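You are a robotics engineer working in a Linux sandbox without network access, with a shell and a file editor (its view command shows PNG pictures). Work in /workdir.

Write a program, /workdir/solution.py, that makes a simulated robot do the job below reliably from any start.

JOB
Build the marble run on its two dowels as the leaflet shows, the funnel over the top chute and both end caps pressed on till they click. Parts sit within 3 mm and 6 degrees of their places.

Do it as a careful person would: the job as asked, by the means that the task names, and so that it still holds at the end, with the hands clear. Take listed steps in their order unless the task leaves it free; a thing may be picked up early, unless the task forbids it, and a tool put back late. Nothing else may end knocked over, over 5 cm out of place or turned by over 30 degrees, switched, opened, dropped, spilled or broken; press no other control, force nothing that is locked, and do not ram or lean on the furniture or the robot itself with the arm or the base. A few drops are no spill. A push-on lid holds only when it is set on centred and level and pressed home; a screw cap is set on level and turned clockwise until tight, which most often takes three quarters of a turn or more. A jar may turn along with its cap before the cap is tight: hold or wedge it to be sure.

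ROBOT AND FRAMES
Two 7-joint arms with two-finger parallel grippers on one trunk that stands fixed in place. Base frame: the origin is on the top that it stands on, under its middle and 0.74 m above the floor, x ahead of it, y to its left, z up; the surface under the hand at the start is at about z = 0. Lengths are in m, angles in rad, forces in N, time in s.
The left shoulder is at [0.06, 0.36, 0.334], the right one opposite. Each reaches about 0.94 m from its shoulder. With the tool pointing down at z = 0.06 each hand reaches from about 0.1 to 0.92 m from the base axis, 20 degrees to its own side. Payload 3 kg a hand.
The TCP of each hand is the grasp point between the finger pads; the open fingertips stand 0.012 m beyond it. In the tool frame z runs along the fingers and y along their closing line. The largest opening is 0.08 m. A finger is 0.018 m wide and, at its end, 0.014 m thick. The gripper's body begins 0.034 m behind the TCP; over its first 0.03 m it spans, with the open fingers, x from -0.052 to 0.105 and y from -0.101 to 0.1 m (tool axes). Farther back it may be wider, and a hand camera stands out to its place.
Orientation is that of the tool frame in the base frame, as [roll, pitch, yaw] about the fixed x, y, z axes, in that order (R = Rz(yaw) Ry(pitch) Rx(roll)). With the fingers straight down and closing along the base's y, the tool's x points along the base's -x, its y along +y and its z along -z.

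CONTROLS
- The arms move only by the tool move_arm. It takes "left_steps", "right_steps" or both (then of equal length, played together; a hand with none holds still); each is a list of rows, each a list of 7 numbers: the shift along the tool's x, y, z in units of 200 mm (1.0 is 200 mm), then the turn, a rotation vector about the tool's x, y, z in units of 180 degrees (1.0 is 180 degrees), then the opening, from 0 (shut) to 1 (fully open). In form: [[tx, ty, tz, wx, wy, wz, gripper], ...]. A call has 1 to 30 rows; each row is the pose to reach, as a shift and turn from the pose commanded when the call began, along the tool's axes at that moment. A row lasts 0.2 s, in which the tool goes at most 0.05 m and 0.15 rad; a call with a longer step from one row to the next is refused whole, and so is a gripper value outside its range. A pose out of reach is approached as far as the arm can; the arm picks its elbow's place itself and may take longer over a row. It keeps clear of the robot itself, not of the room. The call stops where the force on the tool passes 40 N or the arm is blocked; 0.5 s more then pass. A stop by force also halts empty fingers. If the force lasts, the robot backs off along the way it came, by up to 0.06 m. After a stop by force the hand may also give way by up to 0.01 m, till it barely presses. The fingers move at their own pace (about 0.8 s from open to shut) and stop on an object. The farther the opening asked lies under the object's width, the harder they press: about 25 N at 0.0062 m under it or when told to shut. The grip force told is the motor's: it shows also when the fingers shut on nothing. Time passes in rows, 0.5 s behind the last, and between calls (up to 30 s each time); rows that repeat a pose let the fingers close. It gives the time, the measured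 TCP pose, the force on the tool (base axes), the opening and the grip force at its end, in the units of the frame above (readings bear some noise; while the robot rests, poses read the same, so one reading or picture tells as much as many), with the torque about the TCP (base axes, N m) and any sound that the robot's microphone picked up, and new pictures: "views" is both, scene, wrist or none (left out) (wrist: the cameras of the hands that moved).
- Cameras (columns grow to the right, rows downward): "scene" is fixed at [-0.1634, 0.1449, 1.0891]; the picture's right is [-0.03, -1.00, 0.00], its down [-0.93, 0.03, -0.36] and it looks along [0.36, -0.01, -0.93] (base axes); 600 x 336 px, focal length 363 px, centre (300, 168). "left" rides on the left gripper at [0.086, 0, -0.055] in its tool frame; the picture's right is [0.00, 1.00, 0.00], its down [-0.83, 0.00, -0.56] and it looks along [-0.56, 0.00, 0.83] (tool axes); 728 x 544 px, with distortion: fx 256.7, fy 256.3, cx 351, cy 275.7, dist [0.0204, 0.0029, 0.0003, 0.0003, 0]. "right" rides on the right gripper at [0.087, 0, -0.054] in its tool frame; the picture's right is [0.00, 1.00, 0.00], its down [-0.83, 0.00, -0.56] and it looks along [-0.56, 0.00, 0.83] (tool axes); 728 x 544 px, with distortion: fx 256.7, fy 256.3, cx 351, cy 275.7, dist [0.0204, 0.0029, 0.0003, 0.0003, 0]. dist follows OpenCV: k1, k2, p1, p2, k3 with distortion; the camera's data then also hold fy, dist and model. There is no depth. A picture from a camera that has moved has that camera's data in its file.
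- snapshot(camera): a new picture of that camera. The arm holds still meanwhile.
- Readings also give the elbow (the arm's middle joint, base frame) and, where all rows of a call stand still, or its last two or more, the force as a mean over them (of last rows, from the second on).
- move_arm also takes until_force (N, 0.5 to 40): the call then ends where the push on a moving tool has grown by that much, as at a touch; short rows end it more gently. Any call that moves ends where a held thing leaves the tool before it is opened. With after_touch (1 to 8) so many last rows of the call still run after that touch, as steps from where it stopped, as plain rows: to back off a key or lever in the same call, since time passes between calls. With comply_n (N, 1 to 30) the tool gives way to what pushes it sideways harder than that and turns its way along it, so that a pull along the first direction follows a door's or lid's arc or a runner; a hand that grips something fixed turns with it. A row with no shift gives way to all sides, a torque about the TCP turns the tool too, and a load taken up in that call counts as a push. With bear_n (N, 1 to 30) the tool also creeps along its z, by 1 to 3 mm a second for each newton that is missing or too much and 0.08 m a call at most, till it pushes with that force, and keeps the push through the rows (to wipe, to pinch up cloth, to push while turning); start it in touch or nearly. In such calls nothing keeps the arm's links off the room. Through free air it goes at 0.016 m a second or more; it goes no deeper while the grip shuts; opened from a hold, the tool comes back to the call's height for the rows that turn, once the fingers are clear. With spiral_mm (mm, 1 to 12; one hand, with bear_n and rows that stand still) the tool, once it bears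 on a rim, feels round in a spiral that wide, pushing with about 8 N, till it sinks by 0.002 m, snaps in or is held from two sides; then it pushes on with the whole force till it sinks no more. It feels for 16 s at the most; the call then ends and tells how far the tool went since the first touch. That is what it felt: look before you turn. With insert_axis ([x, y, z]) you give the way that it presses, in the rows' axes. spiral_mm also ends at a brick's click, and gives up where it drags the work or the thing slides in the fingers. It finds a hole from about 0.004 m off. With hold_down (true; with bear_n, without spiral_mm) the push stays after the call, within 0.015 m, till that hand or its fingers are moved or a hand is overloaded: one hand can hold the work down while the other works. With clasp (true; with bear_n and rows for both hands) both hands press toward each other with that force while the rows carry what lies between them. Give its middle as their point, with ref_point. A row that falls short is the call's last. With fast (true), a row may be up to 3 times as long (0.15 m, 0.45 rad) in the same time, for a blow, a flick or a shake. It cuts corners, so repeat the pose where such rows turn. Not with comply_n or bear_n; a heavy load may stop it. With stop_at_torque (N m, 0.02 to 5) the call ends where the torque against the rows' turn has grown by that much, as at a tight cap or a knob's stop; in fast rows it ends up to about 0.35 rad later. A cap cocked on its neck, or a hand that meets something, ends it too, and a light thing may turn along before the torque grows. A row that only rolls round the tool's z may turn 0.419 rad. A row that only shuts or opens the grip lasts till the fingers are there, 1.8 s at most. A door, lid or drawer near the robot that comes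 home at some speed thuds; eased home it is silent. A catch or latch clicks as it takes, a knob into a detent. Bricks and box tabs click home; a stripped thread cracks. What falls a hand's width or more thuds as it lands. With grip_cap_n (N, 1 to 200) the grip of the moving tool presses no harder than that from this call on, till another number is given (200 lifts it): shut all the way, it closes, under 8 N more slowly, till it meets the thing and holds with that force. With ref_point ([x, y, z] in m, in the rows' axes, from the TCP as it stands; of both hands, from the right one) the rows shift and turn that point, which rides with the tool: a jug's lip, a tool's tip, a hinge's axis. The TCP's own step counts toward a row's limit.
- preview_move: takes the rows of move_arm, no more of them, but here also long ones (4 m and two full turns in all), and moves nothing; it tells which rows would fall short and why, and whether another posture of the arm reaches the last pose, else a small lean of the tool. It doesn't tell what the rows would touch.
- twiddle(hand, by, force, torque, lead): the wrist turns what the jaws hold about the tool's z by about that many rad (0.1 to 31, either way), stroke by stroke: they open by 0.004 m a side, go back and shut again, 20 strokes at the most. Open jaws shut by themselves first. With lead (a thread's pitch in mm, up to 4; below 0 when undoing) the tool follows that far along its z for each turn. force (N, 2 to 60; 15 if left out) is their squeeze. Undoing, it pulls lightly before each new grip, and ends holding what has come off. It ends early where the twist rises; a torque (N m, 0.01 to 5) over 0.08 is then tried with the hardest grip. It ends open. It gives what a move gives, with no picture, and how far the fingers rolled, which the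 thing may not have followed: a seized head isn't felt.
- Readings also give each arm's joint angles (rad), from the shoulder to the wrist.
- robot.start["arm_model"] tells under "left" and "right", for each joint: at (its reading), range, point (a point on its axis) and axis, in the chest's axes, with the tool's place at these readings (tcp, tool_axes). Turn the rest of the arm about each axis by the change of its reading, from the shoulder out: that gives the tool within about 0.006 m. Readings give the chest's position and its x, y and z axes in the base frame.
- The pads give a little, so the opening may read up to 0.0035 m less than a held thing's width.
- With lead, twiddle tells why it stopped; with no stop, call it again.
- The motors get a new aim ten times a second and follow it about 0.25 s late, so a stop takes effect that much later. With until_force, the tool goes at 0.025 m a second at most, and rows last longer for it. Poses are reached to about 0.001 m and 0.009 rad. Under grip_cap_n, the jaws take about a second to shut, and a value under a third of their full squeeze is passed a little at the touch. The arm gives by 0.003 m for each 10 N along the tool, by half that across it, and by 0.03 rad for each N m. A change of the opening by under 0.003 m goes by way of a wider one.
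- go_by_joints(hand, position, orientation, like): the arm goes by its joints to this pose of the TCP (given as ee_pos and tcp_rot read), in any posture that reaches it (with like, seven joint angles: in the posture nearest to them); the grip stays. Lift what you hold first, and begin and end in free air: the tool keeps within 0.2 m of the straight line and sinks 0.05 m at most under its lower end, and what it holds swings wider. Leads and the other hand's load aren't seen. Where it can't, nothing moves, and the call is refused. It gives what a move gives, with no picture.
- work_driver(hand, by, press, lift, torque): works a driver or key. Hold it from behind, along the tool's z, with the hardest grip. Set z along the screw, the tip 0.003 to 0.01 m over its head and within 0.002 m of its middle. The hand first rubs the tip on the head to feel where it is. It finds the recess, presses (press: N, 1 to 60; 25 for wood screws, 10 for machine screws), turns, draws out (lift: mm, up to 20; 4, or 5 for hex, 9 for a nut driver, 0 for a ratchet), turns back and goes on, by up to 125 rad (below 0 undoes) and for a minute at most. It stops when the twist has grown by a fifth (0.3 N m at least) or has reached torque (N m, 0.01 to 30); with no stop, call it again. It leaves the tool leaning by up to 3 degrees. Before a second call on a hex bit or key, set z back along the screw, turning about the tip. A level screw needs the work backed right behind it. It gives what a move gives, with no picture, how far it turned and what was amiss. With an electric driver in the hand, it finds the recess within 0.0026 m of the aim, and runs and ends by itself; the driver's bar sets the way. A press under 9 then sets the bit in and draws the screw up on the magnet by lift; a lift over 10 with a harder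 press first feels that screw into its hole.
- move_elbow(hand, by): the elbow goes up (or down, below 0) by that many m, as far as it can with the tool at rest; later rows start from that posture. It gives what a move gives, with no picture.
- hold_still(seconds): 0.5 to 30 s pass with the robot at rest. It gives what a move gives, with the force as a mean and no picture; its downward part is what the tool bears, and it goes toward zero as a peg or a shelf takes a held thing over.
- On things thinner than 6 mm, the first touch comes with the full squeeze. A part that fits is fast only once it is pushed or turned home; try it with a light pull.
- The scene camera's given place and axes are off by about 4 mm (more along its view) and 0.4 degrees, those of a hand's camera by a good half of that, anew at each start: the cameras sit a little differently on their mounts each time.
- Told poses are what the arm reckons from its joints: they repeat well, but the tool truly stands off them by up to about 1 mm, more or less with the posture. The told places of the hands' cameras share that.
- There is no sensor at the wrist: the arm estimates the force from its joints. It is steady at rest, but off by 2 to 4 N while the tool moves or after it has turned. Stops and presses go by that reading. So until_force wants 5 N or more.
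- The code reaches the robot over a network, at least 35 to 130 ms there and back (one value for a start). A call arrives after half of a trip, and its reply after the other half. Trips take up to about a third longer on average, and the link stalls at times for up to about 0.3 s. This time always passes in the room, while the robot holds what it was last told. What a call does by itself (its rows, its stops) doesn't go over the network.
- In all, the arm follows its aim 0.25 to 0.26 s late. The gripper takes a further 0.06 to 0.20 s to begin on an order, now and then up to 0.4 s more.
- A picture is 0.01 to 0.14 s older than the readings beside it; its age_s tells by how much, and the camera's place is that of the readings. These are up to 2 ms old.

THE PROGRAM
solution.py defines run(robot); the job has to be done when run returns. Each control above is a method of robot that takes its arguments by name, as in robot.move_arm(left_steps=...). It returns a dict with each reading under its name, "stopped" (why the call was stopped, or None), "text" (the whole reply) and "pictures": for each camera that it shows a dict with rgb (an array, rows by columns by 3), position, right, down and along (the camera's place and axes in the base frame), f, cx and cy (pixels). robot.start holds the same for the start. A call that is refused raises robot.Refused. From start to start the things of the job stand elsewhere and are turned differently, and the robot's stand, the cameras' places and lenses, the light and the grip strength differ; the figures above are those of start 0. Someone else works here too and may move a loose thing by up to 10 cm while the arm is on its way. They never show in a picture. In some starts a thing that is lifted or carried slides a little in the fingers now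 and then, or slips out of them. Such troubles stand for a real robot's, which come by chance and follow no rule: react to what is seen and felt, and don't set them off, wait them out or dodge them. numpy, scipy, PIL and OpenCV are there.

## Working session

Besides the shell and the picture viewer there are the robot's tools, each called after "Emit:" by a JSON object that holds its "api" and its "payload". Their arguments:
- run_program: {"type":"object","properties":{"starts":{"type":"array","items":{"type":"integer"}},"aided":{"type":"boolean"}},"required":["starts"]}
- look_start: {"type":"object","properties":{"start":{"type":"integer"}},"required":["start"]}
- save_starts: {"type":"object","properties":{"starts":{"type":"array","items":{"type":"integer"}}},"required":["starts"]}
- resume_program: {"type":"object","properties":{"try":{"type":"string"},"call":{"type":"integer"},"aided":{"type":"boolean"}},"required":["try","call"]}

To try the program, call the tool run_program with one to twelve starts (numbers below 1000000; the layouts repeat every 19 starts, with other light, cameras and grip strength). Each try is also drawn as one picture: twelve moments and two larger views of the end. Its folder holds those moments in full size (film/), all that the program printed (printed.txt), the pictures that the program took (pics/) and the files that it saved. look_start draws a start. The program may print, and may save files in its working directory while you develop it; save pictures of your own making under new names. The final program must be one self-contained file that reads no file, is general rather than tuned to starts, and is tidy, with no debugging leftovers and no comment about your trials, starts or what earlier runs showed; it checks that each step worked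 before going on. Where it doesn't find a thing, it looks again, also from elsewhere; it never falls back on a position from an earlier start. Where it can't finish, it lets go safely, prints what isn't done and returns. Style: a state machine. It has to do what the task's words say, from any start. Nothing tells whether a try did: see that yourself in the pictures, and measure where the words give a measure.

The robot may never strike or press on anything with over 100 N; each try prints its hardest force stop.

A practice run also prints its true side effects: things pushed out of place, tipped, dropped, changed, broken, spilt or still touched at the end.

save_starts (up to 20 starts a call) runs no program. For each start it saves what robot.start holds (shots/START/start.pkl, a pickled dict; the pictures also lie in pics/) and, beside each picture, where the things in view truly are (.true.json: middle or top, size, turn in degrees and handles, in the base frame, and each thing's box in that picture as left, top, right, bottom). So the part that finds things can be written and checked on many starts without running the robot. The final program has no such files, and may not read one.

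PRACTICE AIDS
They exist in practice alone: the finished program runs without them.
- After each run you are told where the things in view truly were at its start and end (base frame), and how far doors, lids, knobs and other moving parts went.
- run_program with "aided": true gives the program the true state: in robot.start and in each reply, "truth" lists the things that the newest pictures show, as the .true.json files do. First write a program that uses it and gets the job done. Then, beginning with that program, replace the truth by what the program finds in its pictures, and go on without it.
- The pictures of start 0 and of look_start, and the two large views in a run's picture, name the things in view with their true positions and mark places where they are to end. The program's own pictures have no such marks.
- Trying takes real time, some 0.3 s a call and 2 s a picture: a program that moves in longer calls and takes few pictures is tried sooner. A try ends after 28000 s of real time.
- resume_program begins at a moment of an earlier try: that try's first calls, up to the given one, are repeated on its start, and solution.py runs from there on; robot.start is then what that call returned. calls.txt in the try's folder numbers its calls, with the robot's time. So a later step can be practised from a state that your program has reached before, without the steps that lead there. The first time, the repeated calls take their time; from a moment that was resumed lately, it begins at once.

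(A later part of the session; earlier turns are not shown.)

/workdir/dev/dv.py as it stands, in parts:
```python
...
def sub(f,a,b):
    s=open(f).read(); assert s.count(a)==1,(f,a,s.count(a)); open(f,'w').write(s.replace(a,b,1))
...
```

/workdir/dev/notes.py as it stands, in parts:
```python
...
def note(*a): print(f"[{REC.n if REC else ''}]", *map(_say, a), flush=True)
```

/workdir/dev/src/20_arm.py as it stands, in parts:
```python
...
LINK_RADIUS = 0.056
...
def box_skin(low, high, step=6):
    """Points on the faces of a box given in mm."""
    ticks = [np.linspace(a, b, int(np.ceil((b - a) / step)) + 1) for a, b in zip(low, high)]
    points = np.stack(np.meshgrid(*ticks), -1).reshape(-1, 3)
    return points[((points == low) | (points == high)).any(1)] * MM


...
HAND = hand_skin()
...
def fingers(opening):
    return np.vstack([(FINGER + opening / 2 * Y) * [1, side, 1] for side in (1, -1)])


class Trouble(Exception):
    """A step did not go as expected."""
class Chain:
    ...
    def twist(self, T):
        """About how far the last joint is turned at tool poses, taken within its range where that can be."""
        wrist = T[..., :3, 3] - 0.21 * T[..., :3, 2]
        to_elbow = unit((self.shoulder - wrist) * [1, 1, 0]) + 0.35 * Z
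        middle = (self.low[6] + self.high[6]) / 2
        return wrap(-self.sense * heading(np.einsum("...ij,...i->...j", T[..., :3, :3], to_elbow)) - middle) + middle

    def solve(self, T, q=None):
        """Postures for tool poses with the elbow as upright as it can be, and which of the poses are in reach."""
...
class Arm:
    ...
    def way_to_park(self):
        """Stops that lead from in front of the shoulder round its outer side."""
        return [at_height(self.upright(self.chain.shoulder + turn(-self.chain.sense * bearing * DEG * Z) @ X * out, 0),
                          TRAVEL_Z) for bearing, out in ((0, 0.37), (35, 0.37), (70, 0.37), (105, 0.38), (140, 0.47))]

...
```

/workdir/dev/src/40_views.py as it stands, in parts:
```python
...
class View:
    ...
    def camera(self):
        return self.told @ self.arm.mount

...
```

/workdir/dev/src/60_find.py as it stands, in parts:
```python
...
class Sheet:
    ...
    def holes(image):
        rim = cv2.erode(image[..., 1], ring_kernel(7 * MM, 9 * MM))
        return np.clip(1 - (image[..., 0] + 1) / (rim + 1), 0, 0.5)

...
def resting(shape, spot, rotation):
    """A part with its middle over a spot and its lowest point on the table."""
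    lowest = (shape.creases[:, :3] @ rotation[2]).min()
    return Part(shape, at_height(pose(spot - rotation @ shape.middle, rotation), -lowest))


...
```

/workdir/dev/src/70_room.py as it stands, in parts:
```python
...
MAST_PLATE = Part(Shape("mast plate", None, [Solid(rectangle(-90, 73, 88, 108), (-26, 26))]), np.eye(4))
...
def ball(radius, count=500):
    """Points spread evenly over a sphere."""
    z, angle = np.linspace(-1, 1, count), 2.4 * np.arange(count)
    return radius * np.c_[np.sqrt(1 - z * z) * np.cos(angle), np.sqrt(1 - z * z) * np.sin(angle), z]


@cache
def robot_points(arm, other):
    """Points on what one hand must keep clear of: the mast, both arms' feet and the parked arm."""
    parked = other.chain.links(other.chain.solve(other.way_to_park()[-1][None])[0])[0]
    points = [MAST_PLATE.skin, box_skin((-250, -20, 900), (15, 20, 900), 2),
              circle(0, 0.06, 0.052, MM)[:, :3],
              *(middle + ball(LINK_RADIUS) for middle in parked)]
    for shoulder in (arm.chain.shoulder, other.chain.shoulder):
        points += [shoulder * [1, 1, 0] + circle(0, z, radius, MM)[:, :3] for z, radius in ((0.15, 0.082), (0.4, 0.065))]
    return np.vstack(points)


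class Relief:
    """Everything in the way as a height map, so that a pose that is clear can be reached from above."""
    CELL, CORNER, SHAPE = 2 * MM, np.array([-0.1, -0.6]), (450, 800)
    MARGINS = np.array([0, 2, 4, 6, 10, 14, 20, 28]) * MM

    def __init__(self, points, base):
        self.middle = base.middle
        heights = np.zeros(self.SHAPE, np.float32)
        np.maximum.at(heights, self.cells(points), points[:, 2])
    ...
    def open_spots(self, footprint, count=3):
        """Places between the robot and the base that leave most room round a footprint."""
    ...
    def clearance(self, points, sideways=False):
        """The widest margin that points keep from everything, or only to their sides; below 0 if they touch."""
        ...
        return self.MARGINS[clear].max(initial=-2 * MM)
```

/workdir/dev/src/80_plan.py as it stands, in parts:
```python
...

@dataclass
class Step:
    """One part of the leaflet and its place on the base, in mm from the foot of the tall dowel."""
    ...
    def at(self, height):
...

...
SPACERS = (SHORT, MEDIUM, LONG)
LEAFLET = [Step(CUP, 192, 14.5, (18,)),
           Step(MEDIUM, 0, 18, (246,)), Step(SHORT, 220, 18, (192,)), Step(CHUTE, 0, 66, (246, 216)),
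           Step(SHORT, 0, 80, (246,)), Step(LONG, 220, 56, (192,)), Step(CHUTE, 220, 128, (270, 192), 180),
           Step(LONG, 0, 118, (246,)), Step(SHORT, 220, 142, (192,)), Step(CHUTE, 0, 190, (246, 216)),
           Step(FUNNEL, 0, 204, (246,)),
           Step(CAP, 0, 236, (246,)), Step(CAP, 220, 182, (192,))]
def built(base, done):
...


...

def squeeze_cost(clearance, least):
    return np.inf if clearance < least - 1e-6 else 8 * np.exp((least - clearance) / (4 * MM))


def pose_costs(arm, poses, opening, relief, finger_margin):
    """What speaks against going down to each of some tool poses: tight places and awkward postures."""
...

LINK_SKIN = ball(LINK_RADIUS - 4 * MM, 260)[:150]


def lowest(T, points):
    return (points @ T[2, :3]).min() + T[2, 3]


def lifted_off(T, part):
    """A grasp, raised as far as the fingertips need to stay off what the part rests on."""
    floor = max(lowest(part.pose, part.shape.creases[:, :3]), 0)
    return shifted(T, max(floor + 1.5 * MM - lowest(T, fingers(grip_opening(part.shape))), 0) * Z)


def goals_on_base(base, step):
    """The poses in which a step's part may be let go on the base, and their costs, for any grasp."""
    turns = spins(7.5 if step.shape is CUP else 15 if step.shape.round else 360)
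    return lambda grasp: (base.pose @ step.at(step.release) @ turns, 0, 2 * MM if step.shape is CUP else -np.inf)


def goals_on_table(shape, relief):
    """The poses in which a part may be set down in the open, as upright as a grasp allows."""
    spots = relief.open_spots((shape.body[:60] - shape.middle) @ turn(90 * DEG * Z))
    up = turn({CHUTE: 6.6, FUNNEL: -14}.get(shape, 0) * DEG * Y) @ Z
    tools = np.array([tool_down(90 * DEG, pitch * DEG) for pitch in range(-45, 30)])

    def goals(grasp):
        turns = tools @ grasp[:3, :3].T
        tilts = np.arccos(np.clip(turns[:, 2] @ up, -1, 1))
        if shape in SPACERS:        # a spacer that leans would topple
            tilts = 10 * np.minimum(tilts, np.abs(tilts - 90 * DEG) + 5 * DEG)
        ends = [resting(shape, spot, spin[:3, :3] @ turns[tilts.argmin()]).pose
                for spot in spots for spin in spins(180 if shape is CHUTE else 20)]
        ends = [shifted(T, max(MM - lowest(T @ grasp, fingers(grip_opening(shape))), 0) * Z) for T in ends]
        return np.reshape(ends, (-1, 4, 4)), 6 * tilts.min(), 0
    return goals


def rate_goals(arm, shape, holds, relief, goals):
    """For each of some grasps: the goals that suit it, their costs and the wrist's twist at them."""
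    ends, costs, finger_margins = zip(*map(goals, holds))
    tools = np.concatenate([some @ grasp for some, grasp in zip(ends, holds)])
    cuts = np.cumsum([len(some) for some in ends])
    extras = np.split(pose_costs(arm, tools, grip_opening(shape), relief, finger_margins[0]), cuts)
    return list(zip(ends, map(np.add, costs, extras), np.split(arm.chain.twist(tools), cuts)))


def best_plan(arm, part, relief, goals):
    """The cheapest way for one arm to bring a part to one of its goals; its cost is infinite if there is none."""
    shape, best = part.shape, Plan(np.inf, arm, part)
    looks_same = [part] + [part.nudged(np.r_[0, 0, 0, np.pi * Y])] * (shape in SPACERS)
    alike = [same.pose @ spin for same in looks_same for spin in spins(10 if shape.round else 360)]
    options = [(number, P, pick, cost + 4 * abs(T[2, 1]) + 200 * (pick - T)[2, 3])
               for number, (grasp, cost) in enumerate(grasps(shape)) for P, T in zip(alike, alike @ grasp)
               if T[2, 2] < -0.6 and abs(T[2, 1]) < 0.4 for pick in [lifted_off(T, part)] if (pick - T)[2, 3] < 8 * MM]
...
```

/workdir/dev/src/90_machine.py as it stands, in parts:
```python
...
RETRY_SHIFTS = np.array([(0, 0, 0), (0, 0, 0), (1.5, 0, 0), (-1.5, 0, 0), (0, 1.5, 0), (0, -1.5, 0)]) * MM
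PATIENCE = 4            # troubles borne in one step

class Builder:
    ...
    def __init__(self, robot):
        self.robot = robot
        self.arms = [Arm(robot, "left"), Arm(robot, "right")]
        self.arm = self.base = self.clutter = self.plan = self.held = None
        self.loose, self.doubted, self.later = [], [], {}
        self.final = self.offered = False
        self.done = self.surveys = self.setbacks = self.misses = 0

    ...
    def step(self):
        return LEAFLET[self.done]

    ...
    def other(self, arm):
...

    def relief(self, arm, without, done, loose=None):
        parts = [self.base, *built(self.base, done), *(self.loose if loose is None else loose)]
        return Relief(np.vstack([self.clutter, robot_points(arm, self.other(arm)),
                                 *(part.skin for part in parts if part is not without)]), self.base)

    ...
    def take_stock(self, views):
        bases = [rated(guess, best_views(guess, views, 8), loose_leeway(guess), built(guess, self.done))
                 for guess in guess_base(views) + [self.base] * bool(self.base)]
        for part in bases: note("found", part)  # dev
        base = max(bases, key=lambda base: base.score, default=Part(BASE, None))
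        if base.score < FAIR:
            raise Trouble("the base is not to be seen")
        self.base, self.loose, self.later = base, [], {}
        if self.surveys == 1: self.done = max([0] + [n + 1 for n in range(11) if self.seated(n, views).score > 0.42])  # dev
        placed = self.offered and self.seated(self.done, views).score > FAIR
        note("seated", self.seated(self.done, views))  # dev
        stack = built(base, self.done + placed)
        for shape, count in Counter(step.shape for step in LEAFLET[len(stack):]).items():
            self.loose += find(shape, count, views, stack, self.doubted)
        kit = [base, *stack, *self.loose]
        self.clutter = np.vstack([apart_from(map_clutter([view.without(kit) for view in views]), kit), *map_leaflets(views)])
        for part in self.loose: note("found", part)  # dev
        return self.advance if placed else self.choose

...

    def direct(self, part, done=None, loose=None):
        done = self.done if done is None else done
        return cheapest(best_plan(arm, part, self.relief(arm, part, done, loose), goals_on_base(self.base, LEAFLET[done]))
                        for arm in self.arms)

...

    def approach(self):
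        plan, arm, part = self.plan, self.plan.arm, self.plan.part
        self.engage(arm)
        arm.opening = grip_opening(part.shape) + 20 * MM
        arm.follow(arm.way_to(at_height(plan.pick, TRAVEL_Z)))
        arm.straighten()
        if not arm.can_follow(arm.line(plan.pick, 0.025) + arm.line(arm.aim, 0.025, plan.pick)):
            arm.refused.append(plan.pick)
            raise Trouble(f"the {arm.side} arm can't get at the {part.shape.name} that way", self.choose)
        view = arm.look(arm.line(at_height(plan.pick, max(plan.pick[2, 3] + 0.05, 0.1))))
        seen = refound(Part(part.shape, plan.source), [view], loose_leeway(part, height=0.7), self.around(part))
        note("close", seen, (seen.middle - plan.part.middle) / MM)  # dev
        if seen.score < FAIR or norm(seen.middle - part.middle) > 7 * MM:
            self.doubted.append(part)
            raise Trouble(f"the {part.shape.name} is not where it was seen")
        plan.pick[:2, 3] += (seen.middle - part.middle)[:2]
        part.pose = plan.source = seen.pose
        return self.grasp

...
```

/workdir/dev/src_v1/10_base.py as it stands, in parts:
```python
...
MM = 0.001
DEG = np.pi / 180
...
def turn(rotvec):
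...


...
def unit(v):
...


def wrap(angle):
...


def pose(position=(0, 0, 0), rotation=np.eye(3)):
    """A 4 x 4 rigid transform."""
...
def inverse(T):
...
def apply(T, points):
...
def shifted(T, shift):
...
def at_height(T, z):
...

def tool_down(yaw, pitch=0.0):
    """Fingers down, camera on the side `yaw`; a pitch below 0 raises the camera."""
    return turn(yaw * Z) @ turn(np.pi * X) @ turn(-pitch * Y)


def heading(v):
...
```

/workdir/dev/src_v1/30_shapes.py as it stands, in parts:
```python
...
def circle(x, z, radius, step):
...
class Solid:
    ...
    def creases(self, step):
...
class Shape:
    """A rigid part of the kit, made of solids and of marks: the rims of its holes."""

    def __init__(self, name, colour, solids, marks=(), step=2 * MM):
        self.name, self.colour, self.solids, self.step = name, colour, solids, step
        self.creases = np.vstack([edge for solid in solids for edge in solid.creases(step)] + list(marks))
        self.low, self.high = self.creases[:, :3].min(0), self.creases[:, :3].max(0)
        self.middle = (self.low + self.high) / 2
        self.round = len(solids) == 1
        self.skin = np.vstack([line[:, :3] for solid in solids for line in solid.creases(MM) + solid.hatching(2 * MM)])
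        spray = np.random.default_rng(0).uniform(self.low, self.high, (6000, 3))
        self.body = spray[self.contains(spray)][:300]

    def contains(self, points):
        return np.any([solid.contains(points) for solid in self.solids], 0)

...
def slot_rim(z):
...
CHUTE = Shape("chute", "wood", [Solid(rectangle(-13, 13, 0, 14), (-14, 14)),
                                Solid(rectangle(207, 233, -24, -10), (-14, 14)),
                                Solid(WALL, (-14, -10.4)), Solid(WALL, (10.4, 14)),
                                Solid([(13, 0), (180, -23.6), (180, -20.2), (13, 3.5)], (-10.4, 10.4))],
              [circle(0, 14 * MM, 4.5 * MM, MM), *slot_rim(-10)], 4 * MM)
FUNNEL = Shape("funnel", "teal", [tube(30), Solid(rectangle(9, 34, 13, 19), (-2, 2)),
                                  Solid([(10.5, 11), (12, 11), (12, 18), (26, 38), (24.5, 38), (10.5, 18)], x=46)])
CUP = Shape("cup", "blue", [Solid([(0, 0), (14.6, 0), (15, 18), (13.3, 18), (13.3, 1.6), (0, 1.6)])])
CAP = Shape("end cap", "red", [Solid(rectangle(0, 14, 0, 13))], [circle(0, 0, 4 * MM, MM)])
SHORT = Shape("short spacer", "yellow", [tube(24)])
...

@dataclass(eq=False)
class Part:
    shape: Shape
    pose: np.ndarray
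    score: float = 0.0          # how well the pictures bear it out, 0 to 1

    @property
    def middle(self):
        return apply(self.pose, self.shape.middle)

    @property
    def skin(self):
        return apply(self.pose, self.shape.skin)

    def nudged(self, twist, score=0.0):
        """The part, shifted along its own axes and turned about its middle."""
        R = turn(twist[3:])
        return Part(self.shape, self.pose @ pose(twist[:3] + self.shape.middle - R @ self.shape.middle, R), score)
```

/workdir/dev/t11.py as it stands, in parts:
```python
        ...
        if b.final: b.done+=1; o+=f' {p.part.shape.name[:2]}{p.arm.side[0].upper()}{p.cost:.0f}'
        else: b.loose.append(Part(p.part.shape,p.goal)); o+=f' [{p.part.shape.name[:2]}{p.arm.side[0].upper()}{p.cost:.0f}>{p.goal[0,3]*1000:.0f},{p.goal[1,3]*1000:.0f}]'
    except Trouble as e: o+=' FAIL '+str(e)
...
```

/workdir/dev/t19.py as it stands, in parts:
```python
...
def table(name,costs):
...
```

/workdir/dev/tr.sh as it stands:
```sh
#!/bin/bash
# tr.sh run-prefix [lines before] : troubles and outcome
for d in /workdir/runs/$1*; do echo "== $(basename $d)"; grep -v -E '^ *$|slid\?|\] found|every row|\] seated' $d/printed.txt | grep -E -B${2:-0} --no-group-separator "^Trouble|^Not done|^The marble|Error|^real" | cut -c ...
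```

```bash
cd /workdir/dev; cp -r src src_v2; python - <<'E'
from dv import *
s=open('src/80_plan.py').read()
head=s[:s.index('@dataclass\nclass Plan:')]
pc=s[s.index('def squeeze_cost'):s.index('LINK_SKIN = ball')]
new=head+'''@dataclass(eq=False)
class Grasp:
    """A way to hold a part."""
    shape: Shape
    pose: np.ndarray        # the tool's, in the part's frame
    width: float
    cost: float

    @property
    def opening(self):
        return self.width + (5.5 if self.shape is CHUTE else 8) * MM

    @cached_property
    def fits(self):
        """Whether the open hand keeps off the part, and the part hangs no lower than it may in travel."""
        gaps = self.shape.tree.query
        return apply(inverse(self.pose), self.shape.creases[:, :3])[:, 2].max() < 0.075 \\
            and gaps(apply(self.pose, HAND), distance_upper_bound=6 * MM)[0].min() == np.inf \\
            and gaps(apply(self.pose, fingers(self.opening)), distance_upper_bound=2.5 * MM)[0].min() == np.inf


@dataclass
class Plan:
    cost: float
    arm: Arm = None
    part: Part = None
    grasp: Grasp = None
    source: np.ndarray = None       # the part's pose, of those that look alike the one to grasp it by
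    pick: np.ndarray = None         # the tool's pose for taking it
    goal: np.ndarray = None         # the part's pose where it is let go
    goals: object = None            # what else would do

    def __bool__(self):
        return bool(self.cost < np.inf)


def spins(step):
    return np.array([pose(rotation=turn(angle * DEG * Z)) for angle in np.arange(0, 360, step)])


def chute_grasps():
    """Across both walls or by one; best with the camera raised over one end, so that it sees that hole."""
    for out in (45, 62, 80, 92, 103, 115, 130, 150, 175):
        for (x, yaw), pitch in itertools.product(((out, 180), (220 - out, 0)), (-45, -37, -30, -25, -20, -10, 0, 12, 20, 30)):
            z = 17 + abs(pitch) / 8 - 0.141 * x
            cost = abs(out - 105) / 25 + abs(pitch + 20) / 25 + 2 * (pitch < 10 and out > 92 - 0.6 * pitch)
            yield (x, 0, z), tool_down(yaw * DEG, pitch * DEG), 28, cost
            for y in (-12.2, 12.2):
                yield (x, y, z + 4), tool_down(yaw * DEG, pitch * DEG), 3.6, cost + 8
            for roll, width in ((90, 20), (180, 28), (270, 20)):        # for one that has fallen over
                R = turn(roll * DEG * unit(X - 0.141 * Z))
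                yield (x, 0, 12 - 0.141 * x) + (20 - width / 2) * R[:, 2], R @ tool_down(yaw * DEG, pitch * DEG), width, cost


def funnel_grasps():
    """By its tube; best with the bowl in front of the camera."""
    for z, yaw, pitch in itertools.product((21, 2), range(-180, 180, 15), (-35, -25, -10, *range(0, 320, 15))):
        tilt = abs(wrap((pitch + 10) * DEG))
        yield (0, 0, z), tool_down(yaw * DEG, pitch * DEG), 20, 1.4 * tilt + abs(yaw) / 90 + 3 * (z < 21)


def round_grasps(shape):
    """Near the upper end. The cup is held so that the fingers keep off the base and the dowel beside the recess."""
    for lean in (0, 7, 14, 21, 29, 37, 45, 52, 60, 75, 90) + (105, 120, 135, 150, 165) * (shape not in SPACERS):
        if shape is CUP:
            place = -2, 0, np.interp(lean, (0, 30, 60, 90, 135), (18, 20.5, 20, 12, 1))
        elif shape is CAP:
            place = 0, 0, np.interp(lean, (60, 90, 135), (13, 10, 0))
        else:
            place = 0, 0, max(shape.high[2] / MM - 14, 15)
        for pitch in {lean, -lean}:
            yield place, tool_down(0, pitch * DEG), round(2 * shape.high[0] / MM), lean / (60 if shape is CUP else 30)


@cache
def grasps(shape):
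    """The ways to hold a part, in groups of one width."""
    groups = {}
    for place, rotation, width, cost in (chute_grasps() if shape is CHUTE else
                                         funnel_grasps() if shape is FUNNEL else round_grasps(shape)):
        groups.setdefault(width, []).append(Grasp(shape, pose(np.array(place) * MM, rotation), width * MM, cost))
    return list(groups.values())


'''+pc+'''def goals_on_base(base, step):
    """For a grasp: the poses in which a step's part may be let go on the base, their costs, and the fingers' margin."""
    ends = base.pose @ step.at(step.release) @ spins(7.5 if step.shape is CUP else 15 if step.shape.round else 360)
    return lambda grasp: (ends[(ends @ grasp.pose)[:, 2, 2] < 0.05 - 0.5 * (not step.shape.round)], 0,
                          2 * MM if step.shape is CUP else -np.inf)


def goals_on_table(shape, relief, prospect):
    """The same for setting a part down in the open, where `prospect` tells the cost of going on from there."""
    places = []
    for spot in relief.open_spots((shape.body[:60] - shape.middle) @ turn(90 * DEG * Z)):
        for up, basin in shape.rests:
            for yaw in range(90, 450, 180 if shape is CHUTE else 360 if shape.round and up[2] else 90):
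                part = resting(shape, spot, turn(yaw * DEG * Z) @ raising(up))
                cost = prospect(part) if basin else np.inf
                places += [(part.pose @ spin, basin * DEG * share, cost) for share in (0, 0.5, 1)
                           for spin in spins(20 if shape.round else 360) if cost < np.inf]
    if not places:
        return lambda grasp: (np.zeros((0, 4, 4)), 0, 0)
    rests, tilts, costs = map(np.array, zip(*places))

    def goals(grasp):       # the hand leans less than it should and lets the part tip into its rest
        ends, swing = rests.copy(), unit(np.cross((rests @ grasp.pose)[:, :3, 2], -Z))
        ends[:, :3, :3] = turn(tilts[:, None] * swing) @ rests[:, :3, :3]
        ends[:, :3, 3] += (rests - ends)[:, :3, :3] @ shape.middle
        ends[:, 2, 3] -= lowest(ends, shape.creases[:, :3])
        drops = np.max([0 * tilts, 5 * MM - lowest(ends @ grasp.pose, HAND),
                        MM - lowest(ends @ grasp.pose, fingers(grasp.opening))], 0)
        ends[:, 2, 3] += drops
        fine = drops < (60 if shape is CHUTE else 15 if shape is FUNNEL else 5) * MM
        return ends[fine], (costs + 6 * tilts + 200 * drops)[fine], 0
    return goals


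def rate_goals(arm, holds, relief, goals):
    """For each of some grasps of one width: the goals that suit it, their costs and the wrist's twist at them."""
    ends, costs, finger_margins = zip(*map(goals, holds))
    tools = np.concatenate([some @ grasp.pose for some, grasp in zip(ends, holds)])
    cuts = np.cumsum([len(some) for some in ends])
    extras = np.split(pose_costs(arm, tools, holds[0].opening, relief, finger_margins[0]), cuts)
    return list(zip(ends, map(np.add, costs, extras), np.split(arm.chain.twist(tools), cuts)))


def ways_to_take(part, group):
    """Grasps from above, each raised as far as the fingertips need to stay off what the part rests on."""
    shape = part.shape
    floor = max(lowest(part.pose, shape.creases[:, :3]), 0) + 1.5 * MM
    looks_same = [part] + [part.nudged(np.r_[0, 0, 0, np.pi * Y])] * (shape in SPACERS)
    alike = np.array([same.pose @ spin for same in looks_same for spin in spins(10 if shape.round else 360)])
    for grasp in group:
        for source, T in zip(alike, alike @ grasp.pose):
            if T[2, 2] < -0.6 and abs(T[2, 1]) < 0.4:
                lift = max(floor - lowest(T, fingers(grasp.opening)), 0)
                if lift < 8 * MM and grasp.fits:
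                    yield grasp, source, shifted(T, lift * Z), grasp.cost + 4 * abs(T[2, 1]) + 200 * lift


def best_plan(arm, part, relief, goals):
    """The cheapest way for one arm to bring a part to one of its goals; its cost is infinite if there is none."""
    best = Plan(np.inf, arm, part)
    for group in grasps(part.shape):
        options = list(ways_to_take(part, [grasp for grasp in group if grasp.cost < best.cost]))
        if not options:
            continue
        holds, sources, picks, costs = map(np.array, zip(*options))
        costs += pose_costs(arm, picks, group[0].opening, relief, 0)
        while costs.min() < best.cost:      # a few grasps at a time, the most promising first
            batch = list(dict.fromkeys(holds[np.argsort(costs)][:np.sum(costs < best.cost)]))[:3 if part.shape.round else 30]
            for grasp, (ends, end_costs, twists) in zip(batch, rate_goals(arm, batch, relief, goals)):
                own = np.flatnonzero(holds == grasp)
                totals = costs[own, None] + end_costs + 0.3 * np.abs(arm.chain.twist(picks[own])[:, None] - twists)
                if totals.min(initial=np.inf) < best.cost:
                    i, j = np.unravel_index(totals.argmin(), totals.shape)
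                    best = Plan(totals[i, j], arm, part, grasp, sources[own[i]], picks[own[i]], ends[j], goals)
                costs[own] = np.inf
    return best


def cheapest(plans):
    return min(plans, key=lambda plan: plan.cost, default=Plan(np.inf))
'''
open('src/80_plan.py','w').write(new)
sub('src/70_room.py','''@cache
def robot_points''','''LINK_SKIN = ball(LINK_RADIUS - 4 * MM, 260)[:150]       # the lower half


@cache
def robot_points''')
sub('src/10_base.py','''def tool_down(''','''def lowest(T, points):
    """The height of the lowest of some points at a pose, or at each of a stack of poses."""
    return (T[..., 2, :3] @ points.T).min(-1) + T[..., 2, 3]


def raising(up):
    """The least turn that makes a direction point up."""
    return turn(np.arccos(unit(up)[2]) * unit(np.cross(up, Z) + 1e-6 * Y))


def tool_down(''')
sub('src/30_shapes.py','''    """A rigid part of the kit, made of solids and of marks: the rims of its holes."""

    def __init__(self, name, colour, solids, marks=(), step=2 * MM):
        self.name, self.colour, self.solids, self.step = name, colour, solids, step
''','''    """A rigid part of the kit, made of solids and of marks: the rims of its holes.

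    Its rests tell which of its directions can point up on the table, and from how many degrees off it tips there."""

    def __init__(self, name, colour, solids, marks=(), step=2 * MM, rests=((Z, 2), (X, 30))):
        self.name, self.colour, self.solids, self.rests = name, colour, solids, rests
''')
sub('src/30_shapes.py','''        spray = ''','''        self.tree = cKDTree(self.skin)
        spray = ''')
sub('src/30_shapes.py','''*slot_rim(-10)], 4 * MM)''','''*slot_rim(-10)], 4 * MM,
              rests=((Z + 0.116 * X, 44), (Y, 27), (-Y, 27), (-Z - 0.116 * X, 0)))''')
sub('src/30_shapes.py','''(10.5, 18)], x=46)])''','''(10.5, 18)], x=46)],
               rests=((Z - 0.25 * X, 26), (0.37 * X + Y, 24), (0.37 * X - Y, 24), (0.27 * X - Z, 0)))''')
sub('src/30_shapes.py','''(13.3, 1.6), (0, 1.6)])])''','''(13.3, 1.6), (0, 1.6)])],
            rests=((Z, 40), (X, 15), (-Z, 0)))''')
sub('src/30_shapes.py','''[circle(0, 0, 4 * MM, MM)])''','''[circle(0, 0, 4 * MM, MM)], rests=CUP.rests)''')
s=open('src/90_machine.py').read()
a=s.index('    def direct('); b=s.index('    def approach(')
s=s[:a]+'''    def direct(self, part, done, loose):
        """The best plan that takes a part straight to its place at some step, among some loose parts."""
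        return cheapest(best_plan(arm, part, self.relief(arm, part, done, loose), goals_on_base(self.base, LEAFLET[done]))
                        for arm in self.arms)

    def detour(self, part, loose):
        """The best plan that sets a part down in the open; its cost counts the way on from there."""
        def prospect(moved):
            more_upright = moved.pose[2, 2] > part.pose[2, 2] + 0.5
            return min(self.direct(moved, self.turns_of(part)[0], others).cost, HOPELESS if more_upright else np.inf)

        others = [other for other in loose if other is not part]
        goals = goals_on_table(part.shape, self.relief(None, part, self.done, loose), prospect)
        return cheapest(best_plan(arm, part, self.relief(arm, part, self.done, loose), goals) for arm in self.arms)

    def turns_of(self, part):
        """The steps still to come that can use a part."""
        return [number for number, step in enumerate(LEAFLET) if number >= self.done and step.shape is part.shape]

    def outlook(self, first, wanted):
        """What it will cost to use the other parts of a kind if one of them is used now."""
        others = [part for part in self.loose if part not in wanted]
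        return min(sum(min(self.direct(part, number, [*order[count:], *others]).cost, HOPELESS)
                       for count, (part, number) in enumerate(zip(order, self.turns_of(first)[1:])))
                   for order in itertools.permutations(part for part in wanted if part is not first))

    def fetch_early(self):
        """A plan that brings out a part which the growing run would shut in."""
        for part in self.loose:
            if part.shape is not CHUTE:
                later = self.direct(part, self.turns_of(part)[0], []).cost
                plan = later > AWKWARD and self.detour(part, self.loose)
                if plan and plan.cost < later - DETOUR:
                    return plan

    def clear_way(self, wanted):
        """A plan that takes away a neighbour which is in the hand's way."""
        wish = cheapest(self.direct(part, self.done, []) or self.detour(part, []) for part in wanted)
        if wish:
            hand = apply(wish.pick, np.vstack([HAND, fingers(wish.grasp.opening)]))
            return cheapest(self.detour(part, self.loose) for part in self.loose if part is not wish.part
                            and Relief(part.skin, self.base).clearance(hand, sideways=True) < 6 * MM)

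    def choose(self):
        wanted = [part for part in self.loose if part.shape is self.step.shape]
        if not wanted:
            raise Trouble(f"no {self.step.shape.name} is to be seen")
        direct = min((self.direct(part, self.done, self.loose) for part in wanted),
                     key=lambda plan: plan.cost + (0.9 * self.outlook(plan.part, wanted) if plan else 0))
        plan = self.step.shape is CHUTE and self.fetch_early()
        if not plan and direct.cost > AWKWARD:
            plan = cheapest(self.detour(part, self.loose) for part in ([direct.part] if direct else wanted))
            plan = plan.cost < direct.cost - DETOUR and plan
        plan = plan or direct or self.clear_way(wanted)
        if not plan:
            raise Trouble(f"no way to take the {self.step.shape.name}")
        self.plan, self.final = plan, plan is direct
        note("STEP", self.done, "" if self.final else "DETOUR", self.plan)  # dev
        return self.approach

'''+s[b:]
s=s.replace('''    def relief(self, arm, without, done, loose=None):
        parts = [self.base, *built(self.base, done), *(self.loose if loose is None else loose)]
        return Relief(np.vstack([self.clutter, robot_points(arm, self.other(arm)),
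''','''    def relief(self, arm, without, done, loose):
        parts = [self.base, *built(self.base, done), *loose]
        return Relief(np.vstack([self.clutter, robot_points(tuple(self.arms), arm and self.other(arm)),
''').replace('''PATIENCE = 4 ''','''DETOUR, AWKWARD, HOPELESS = 4, 12, 40       # costs of plans
PATIENCE = 4 ''').replace("self.loose, self.doubted, self.later = [], [], {}","self.loose, self.doubted = [], []").replace("self.base, self.loose, self.later = base, [], {}","self.base, self.loose = base, []")
open('src/90_machine.py','w').write(s)
s=open('src/70_room.py').read()
a=s.index('def robot_points'); b=s.index('class Relief')
s=s[:a]+'''def robot_points(arms, parked):
    """Points on what a hand must keep clear of: the mast, both arms' feet and the parked arm, if any."""
    points = [MAST_PLATE.skin, box_skin((-250, -20, 900), (15, 20, 900), 2), circle(0, 0.06, 0.052, MM)[:, :3]]
    points += [arm.chain.shoulder * [1, 1, 0] + circle(0, z, radius, MM)[:, :3]
               for arm in arms for z, radius in ((0.15, 0.082), (0.4, 0.065))]
    if parked:
        links = parked.chain.links(parked.chain.solve(parked.way_to_park()[-1][None])[0])[0]
        points += [middle + ball(LINK_RADIUS) for middle in links]
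    return np.vstack(points)


'''+s[b:]
open('src/70_room.py','w').write(s)
E
python - <<'E'
import re
s=open('/workdir/dev/t11.py').read()
s=s.replace("else: b.loose.append(Part(p.part.shape,p.goal));","else: b.loose.append(settled(Part(p.part.shape,p.goal)));")
open('/workdir/dev/t11.py','w').write(s)
from dv import sub
sub('/workdir/dev/src/60_find.py','''    lowest = (shape.creases[:, :3] @ rotation[2]).min()
    return Part(shape, at_height(pose(spot - rotation @ shape.middle, rotation), -lowest))
''','''    T = pose(spot - rotation @ shape.middle, rotation)
    return Part(shape, shifted(T, -lowest(T, shape.creases[:, :3]) * Z))


def settled(part):
    """A part, tipped into the nearest of its rests on the table."""
    R = part.pose[:3, :3]
    spin = turn(heading(R[2]) * Z * part.shape.round)
    up = max((R @ spin @ unit(up) for up, _ in part.shape.rests), key=lambda up: up[2])
    return resting(part.shape, part.middle, raising(up) @ R)
''')
E
time ./two.sh t11.py $(seq 0 18)
```

```text
 0 [cuL12>175,-35] cuL7 meR0 shR0 chL2 shR5 loR1 chR11 loL6 shL0 chL5 fuL4 enL5 enL7 34s
 1 cuL6 meL0 shL1 chL14 shL1 loL0 chL3 loR0 shR7 chL5 fuL3 enR0 enL10 34s
 2 cuL6 meR1 shR2 chR9 shR3 loL0 chL7 loR1 shL4 chL3 fuR3 enR0 enL7 32s
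 3 cuL13 meL1 shR10 [enR12>136,156] chL6 shL7 loL1 chL8 loL4 shR2 chL4 fuL4 enL3 enR1 46s
 4 cuL6 meL1 shL2 chR8 shL5 loL0 chR1 loR0 shL6 chR1 fuR3 enR0 enL2 33s
 5 cuL7 meL1 shL1 chL10 shR5 loL1 chL1 loR1 shR3 chR4 fuL3 enR0 enL1 35s
 6 cuL6 meL0 shL1 [enR2>215,105] chR9 shR5 loL0 chR2 loL0 shL0 chL4 fuL3 enR0 enR1 56s
 7 cuL9 meR1 shR1 chR8 shR7 loL0 chL3 [fuL3>205,-60] loL12 shL1 chR3 fuR2 enR0 enR1 54s
 8 cuL8 meL1 shR0 chL4 shR4 loL0 chR8 loR0 shL1 chR3 fuR9 enR1 enL6 37s
 9 [cuR9>165,-25] cuL7 meL2 shL2 chL26 shR7 loR0 chR8 loL1 shL2 chL6 fuR3 enR1 enR1 48s
10 [cuR12>235,105] cuL7 meL1 shL2 chL13 shR1 loL0 chL1 loL0 shL1 chR5 fuL4 enR1 enL3 43s
11 [cuL20>124,151] cuL12 meL1 shR12 chL9 shL5 loR0 chL11 loR3 shL5 chL4 fuL6 enL10 enR1 34s
12 cuL10 meL1 shL1 chL11 shR0 loL0 chR1 loL1 shL1 chR5 fuR2 enR0 enL0 37s
13 [cuL9>195,-35] cuL6 meR0 shL1 chR8 shR3 loL0 chL3 loL0 shR0 chR5 fuL6 enR0 enR0 43s
14 cuL6 meL1 shL1 chR8 shL1 loL0 chR1 loR1 shL1 chR1 fuL4 enR2 enL1 39s
15 cuL7 meL0 shR2 chR9 shR1 loL0 chL4 loL0 shR3 chR2 fuL18 enR2 enL1 59s
16 cuR27 meL3 shL8 chL10 shL2 loR1 chL10 loR1 shR2 chL18 fuR6 enR1 enR1 41s
17 [cuL13>206,-135] cuL6 meR0 shL2 chR8 shR4 loR0 chL2 loR0 shL3 chR3 fuR2 enL1 enL5 40s
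18 [cuR7>195,-24] cuL6 meR1 shL5 chR5 shR4 loR1 chL4 loL0 shL1 chR3 fuR3 enR0 enL0 39s
real	6m48.551s
user	12m42.797s
sys	0m14.911s
```

```bash
cd /workdir/dev; W=130 ./tr.sh 017 | grep -v real | cut -c1-110; grep -h "in hand chute" ../runs/017*/printed.txt | sed 's/.*sc /sc /' | cut -c1-120
```

```text
== 017_start38
Trouble: the chute did not go on
Trouble: the chute did not go on
Trouble: the left hand fell short of its pose
Trouble: the left hand fell short of its pose
Trouble: the left hand fell short of its pose
Trouble: the left hand fell short of its pose
Trouble: the left hand fell short of its pose
Not done: funnel, end cap, end cap
== 017_start39
Trouble: stopped in row 28 (left hand): the arm was blocked (hand on something outside); the commanded pose is
Trouble: stopped in row 28 (left hand): the arm was blocked (hand on something outside); the commanded pose is
Trouble: stopped in row 28 (left hand): the arm was blocked (hand on something outside); the commanded pose is
Trouble: stopped in row 28 (left hand): the arm was blocked (hand on something outside); the commanded pose is
Trouble: stopped in row 28 (left hand): the arm was blocked (hand on something outside); the commanded pose is
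Not done: chute, short spacer, long spacer, chute, long spacer, short spacer, chute, funnel, end cap, end cap
== 017_start40
Trouble: stopped in row 27 (left hand): the arm was blocked (hand on something outside); the commanded pose is
Trouble: stopped in row 27 (left hand): the arm was blocked (hand on something outside); the commanded pose is
Trouble: stopped in row 28 (left hand): the arm was blocked (hand on something outside); the commanded pose is
Trouble: stopped in row 27 (left hand): the arm was blocked (hand on something outside); the commanded pose is
Trouble: the chute did not go on
Not done: chute, short spacer, long spacer, chute, long spacer, short spacer, chute, funnel, end cap, end cap
== 017_start41
Trouble: the right hand fell short of its pose
Trouble: the right hand fell short of its pose
Trouble: the right hand fell short of its pose
Trouble: the right hand fell short of its pose
Trouble: the right hand fell short of its pose
Not done: chute, short spacer, long spacer, chute, long spacer, short spacer, chute, funnel, end cap, end cap
== 017_start42
Trouble: the fingers missed the end cap
The marble run is built.
== 017_start43
The marble run is built.
== 017_start44
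Trouble: the funnel did not go on
Trouble: the funnel did not go on
The marble run is built.
== 017_start45
Trouble: the fingers missed the long spacer
Trouble: the fingers met something on their way round the long spacer
Trouble: the fingers met something on their way round the long spacer
Trouble: the fingers met something on their way round the long spacer
Trouble: the fingers met something on their way round the long spacer
Not done: long spacer, short spacer, chute, funnel, end cap, end cap
== 017_start46
Trouble: the cup did not go on
Trouble: the cup did not go on
Trouble: the cup has slid too far in the fingers
Trouble: the funnel did not go on
Trouble: stopped in row 21 (left hand): the held thing left the tool; the commanded pose is now the measured o
Trouble: the fingers met something on their way round the end cap
Trouble: the end cap is not where it was seen
Trouble: the right hand fell short of its pose
Trouble: the right hand fell short of its pose
Not done: end cap
== 017_start47
Trouble: the left hand fell short of its pose
Trouble: the left hand fell short of its pose
Trouble: the left hand fell short of its pose
Trouble: the left hand fell short of its pose
Trouble: the left hand fell short of its pose
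Not done: chute, short spacer, long spacer, chute, long spacer, short spacer, chute, funnel, end cap, end cap
sc 0.68 <err [ 0.2 -0.6  0.5] y-90 t0> [ 0.7 -0.2  1.4] [0.1 0.4 0. ] 26.70
sc 0.70 <err [-0.1 -0.5  0. ] y-90 t0> [-0.1  0.3 -0.3] [ 0.  0. -0.] 26.70
sc 0.65 <err [-0.4 -1.   0.3] y-90 t0> [ 0.2 -0.5 -0. ] [-0.  0.  0.] 26.70
sc 0.62 <err [-0.5  0.   0.7] y90 t0> [0.4 0.2 0.5] [ 0.1 -0.  -0. ] 26.70
sc 0.61 <err [ 0.1 -0.3  0.5] y90 t0> [-0.3 -0.4  0.1] [0.  0.  0.1] 26.70
sc 0.58 <err [-0.5  0.8  0.8] y90 t0> [ 0.4  0.4 -0.3] [0. 0. 0.] 26.70
sc 0.61 <err [-0.2 -3.1 -0.4] y-89 t0> [ 3.  -0.4 -1.8] [ 0.3 -0.8  0.1] 26.80
sc 0.67 <err [-0.8 -2.8  0.2] y-89 t1> [-0.1 -0.1  0.7] [-0.1  0.3 -0. ] 26.80
sc 0.63 <err [ 0.2 -3.8 -0.4] y-89 t0> [ 0.8 -0.1 -0.3] [-0.  -0.   0.1] 26.80
sc 0.68 <err [-0.7 -0.4  0. ] y-90 t0> [-3.4  0.   0.7] [0.  0.  0.1] 26.80
sc 0.66 <err [-0.7 -0.5 -0.6] y-90 t0> [-0.1 -0.1 -0.2] [-0. -0. -0.] 26.80
sc 0.68 <err [0.1 0.1 0.1] y-90 t0> [ 0.1 -0.1  0.1] [ 0.  -0.   0.1] 26.80
sc 0.69 <err [-1.  -0.4  0.4] y-90 t0> [-0.2 -0.1 -0.1] [ 0. -0. -0.] 26.80
sc 0.68 <err [-0.3 -1.1  1.9] y-90 t0> [ 1.  -0.5  0.5] [-0.1  0.  -0.1] 26.90
sc 0.68 <err [ 0.1 -0.9  1.1] y-90 t0> [-0.2  0.5 -0.1] [-0.  0.  0.] 26.90
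sc 0.68 <err [ 0.9 -0.9  0.9] y-90 t0> [ 0.3 -0.4 -0.1] [-0.  0. -0.] 26.90
sc 0.67 <err [ 0.5 -1.2  1.1] y-90 t0> [-0.2  0.2  0.1] [-0.1  0.   0. ] 26.90
sc 0.68 <err [-0.  -1.3  1.5] y-90 t0> [ 0.1 -0.1 -0.2] [-0.  0.  0.] 26.90
sc 0.67 <err [ 0.4 -1.3  1. ] y-90 t0> [-0.1  0.3  0.3] [-0.  0.  0.] 26.90
sc 0.68 <err [ 0.8 -0.9  1.8] y-90 t0> [ 0.2 -0.2  0. ] [-0.1  0.   0. ] 26.90
sc 0.67 <err [ 0.7 -0.9  1. ] y-90 t0> [-0.1  0.3 -0.2] [-0.   0.  -0.1] 26.90
sc 0.68 <err [ 0.2 -1.1  1.4] y-90 t0> [-0.  -0.3  0. ] [-0.  0. -0.] 26.90
sc 0.68 <err [ 0.7 -1.   1.1] y-90 t0> [ 0.1  0.1 -0.1] [-0.  0.  0.] 26.90
sc 0.66 <err [ 0.2 -0.7  1.7] y-90 t0> [ 0.1 -0.1  0.2] [-0.  -0.  -0.1] 26.90
sc 0.68 <err [ 0.6 -0.6  1.3] y-90 t0> [-0.5 -0.3 -0.2] [-0.1 -0.   0.1] 26.90
sc 0.69 <err [ 0.1 -0.9  1.9] y-90 t0> [0.2 0.5 0.1] [-0.  0. -0.] 26.90
sc 0.68 <err [ 0.8 -0.6  1.4] y-90 t0> [0.2 0.1 0. ] [0.1 0.1 0. ] 26.90
sc 0.68 <err [ 0.4 -0.4  1.6] y-90 t0> [ 0.2 -0.1  0.1] [-0.  -0.1 -0. ] 26.90
sc 0.68 <err [0.3 0.8 0.1] y-90 t0> [ 0.2 -0.   0.4] [ 0.1 -0.5 -0.1] 26.90
sc 0.61 <err [ 0.2  0.6 -0. ] y-90 t0> [ 0.1 -0.2 -0.2] [ 0. -0.  0.] 26.90
sc 0.61 <err [-0.4  0.6  0.2] y-90 t0> [-0.2  0.1 -0.1] [-0.  0. -0.] 26.90
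sc 0.67 <err [-0.3  0.3 -0.8] y-90 t0> [ 0.3  0.  -0.1] [ 0. -0. -0.] 26.90
sc 0.63 <err [-0.2  0.9 -0.1] y-90 t0> [ 0.  -0.2  0.4] [ 0. -0.  0.] 26.90
sc 0.61 <err [-0.6  0.4 -0.1] y-90 t0> [-0.1 -0.2 -0. ] [ 0. -0.  0.] 26.90
sc 0.67 <err [-0.9  0.9 -0.3] y-90 t0> [ 0.2 -0.  -0.2] [-0.  0.  0.] 26.90
sc 0.62 <err [-0.8  0.6 -0.4] y-90 t0> [-0.4  0.  -0.1] [-0.1 -0.   0.1] 26.90
sc 0.62 <err [-0.1  0.3  0. ] y-90 t0> [0.1 0.3 0. ] [0. 0. 0.] 26.90
sc 0.66 <err [-0.3  0.3 -0.2] y-90 t0> [0.1 0.  0.2] [ 0.  -0.  -0.1] 26.90
sc 0.62 <err [-0.3  0.2 -0.2] y-90 t0> [ 0.2  0.  -0.1] [-0.  -0.   0.1] 26.90
sc 0.62 <err [-0.1 -0.1  0.2] y-90 t0> [ 0.  -0.1  0.2] [-0.  -0.  -0.1] 26.90
sc 0.66 <err [ 0.1  0.5 -0.1] y-90 t0> [-0.1 -0.4  0.1] [0.  0.1 0.1] 26.90
sc 0.63 <err [-0.5  0.2 -0.5] y-90 t0> [-0.   0.2 -0.1] [0.1 0.  0. ] 26.90
sc 0.61 <err [-1.   0.2 -0.5] y-90 t2> [ 0.4 -0.1 -2.9] [-0.1 -1.6  0. ] 26.90
sc 0.61 <err [ 0.6  0.  -0.5] y-90 t0> [-0.3  0.3  0.5] [-0.  -0.   0.1] 26.90
sc 0.61 <err [ 0.8 -0.8 -0.2] y-90 t0> [ 0.1 -0.2  0. ] [-0.   0.1  0. ] 26.90
sc 0.58 <err [ 0.  -0.4 -0.4] y-90 t0> [ 0.1 -0.   0.4] [-0.   0.1  0. ] 26.90
sc 0.64 <err [ 1.  -0.6  0. ] y90 t1> [ 0.  -0.5  0.5] [0.1 0.2 0. ] 26.90
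sc 0.66 <err [0.7 0.3 0. ] y90 t1> [ 0.3  0.  -0.2] [ 0. -0.  0.] 26.90
sc 0.65 <err [ 0.5 -0.2 -0.1] y90 t1> [-0.1  0.1  0.1] [ 0.2 -0.  -0. ] 26.90
sc 0.71 <err [ 0.6 -0.  -0.5] y-90 t1> [-0.5  0.9 -0.9] [ 0.7 -0.3 -0. ] 26.90
sc 0.64 <err [ 0.5 -0.4 -0.5] y-90 t0> [-0.1  0.1 -0.5] [ 0.3 -0.1 -0.1] 26.90
sc 0.65 <err [ 0.6  0.5 -0.4] y-90 t0> [-0.3 -0.   0.3] [-0.   0.1  0. ] 26.90
sc 0.63 <err [0.3 0.3 0.1] y-90 t0> [0.9 0.2 1.8] [0.1 0.5 0. ] 27.00
sc 0.60 <err [0.1 1.  0.4] y-90 t0> [-0.6 -0.  -0.2] [ 0.  -0.1 -0. ] 27.00
sc 0.61 <err [-0.2  0.5  0.4] y-90 t0> [ 0.2 -0.1 -0.4] [ 0. -0.  0.] 27.00
sc 0.73 <err [ 0.4 -0.4 -0.8] y90 t0> [ 0.2 -1.4 -1.3] [-0.4 -0.5  0.3] 27.00
sc 0.70 <err [ 0.2  0.2 -0.3] y90 t1> [-0.2  0.3 -0.4] [-0.1 -0.1 -0. ] 27.00
sc 0.63 <err [ 0.5 -0.3  0.2] y90 t1> [ 0.4 -0.2  1.2] [0.  0.4 0. ] 27.00
sc 0.69 <err [ 1.  -0.4 -0.1] y-90 t1> [0.7 0.6 0.7] [0.9 0.3 0. ] 27.00
sc 0.69 <err [0.9 0.5 0.6] y-90 t0> [-0.4  0.   0.2] [ 0.   0.1 -0. ] 27.00
sc 0.64 <err [0.5 0.3 0.5] y-90 t0> [0.2 0.1 0.1] [ 0. -0. -0.] 27.00
sc 0.64 <err [-0.4 -0.2  0.3] y-90 t1> [ 0.1 -0.4 -0.2] [-0.2 -0.4  0.1] 27.00
sc 0.60 <err [-0.3 -0.4  0.4] y-90 t0> [-0.1 -0.1  0.4] [ 0. -0.  0.] 27.00
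sc 0.58 <err [-0.2  0.4  0.8] y-90 t0> [-0.1  0.2 -0.9] [ 0.  -0.3 -0. ] 27.00
sc 0.74 <err [ 0.1 -0.1 -0.6] y91 t1> [ 0.1 -0.6 -0.7] [-0.8 -0.4  0.3] 27.00
sc 0.73 <err [ 0.1  0.4 -0.2] y90 t0> [-0.3  0.1 -0. ] [-0. -0. -0.] 27.00
sc 0.65 <err [ 0.6  0.7 -0.5] y90 t0> [ 0.2 -0.1 -0.3] [0.  0.1 0. ] 27.00
sc 0.71 <err [ 0.2 -0.2  0.6] y-90 t1> [ 0.6 -0.1  1. ] [0.1 0.  0.2] 27.00
sc 0.70 <err [-0.1  0.3  0.8] y-90 t1> [-0.1  0.1 -0.2] [ 0.4  0.  -0.1] 27.00
sc 0.59 <err [0.  0.7 0.3] y-90 t0> [-0.1  0.2  0. ] [ 0.  -0.1 -0. ] 27.00
sc 0.59 <err [-0.4 -0.3 -0.5] y-90 t0> [0.1 0.1 0.5] [-0.  -0.1  0.1] 26.90
sc 0.59 <err [ 0.  -0.9 -0.1] y-90 t0> [ 0.  -0.1 -0. ] [-0.1 -0.1  0. ] 26.90
sc 0.57 <err [-0.3 -1.  -0.2] y-90 t0> [ 0.1 -0.1  0.1] [ 0. -0. -0.] 26.90
sc 0.55 <err [ 0.  -2.2 -0.3] y90 t1> [-1.7  0.2  1.2] [ 0.   0.  -0.1] 26.90
sc 0.54 <err [-0.1 -1.2  0.1] y90 t1> [ 0.7 -0.6 -0.4] [ 0.  -0.   0.1] 26.90
sc 0.53 <err [ 0.5 -1.   0.1] y90 t1> [ 0.2 -0.2  0. ] [ 0.1 -0.1 -0. ] 26.90
sc 0.65 <err [-0.3  0.5  0.2] y-89 t1> [-0.2 -0.6  1.1] [-0.5  0.4  0.2] 27.00
sc 0.66 <err [-0.1  0.9  0.7] y-90 t0> [-0.3 -0.2  0.2] [ 0.2 -0.1  0. ] 27.00
sc 0.53 <err [-0.4  0.5  0.4] y-90 t0> [ 0.5 -0.2  0.2] [ 0.   0.2 -0. ] 27.00
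sc 0.61 <err [0.1 0.8 1.4] y90 t1> [ 0.4 -0.3  3.9] [ 0.   0.7 -0.1] 27.00
sc 0.65 <err [0.8 0.6 0.6] y90 t0> [-0.4 -0.5 -0.3] [ 0.4 -0.2  0. ] 27.00
sc 0.65 <err [ 0.3 -1.   1.4] y90 t0> [-1.3  0.4 -0.4] [ 0.1 -0.1 -0.1] 27.00
sc 0.63 <err [-0.8  0.6 -0.4] y-90 t2> [-1.2 -0.1  4.9] [-1.6  0.7  0.2] 27.00
sc 0.62 <err [-0.6  0.5  1. ] y-89 t1> [-0.4  0.2 -0.3] [ 0.3 -0.1 -0. ] 27.00
sc 0.64 <err [-1.8  0.9  0.6] y-90 t1> [ 0.  -0.4 -0.4] [-0.  -0.1 -0. ] 27.00
```

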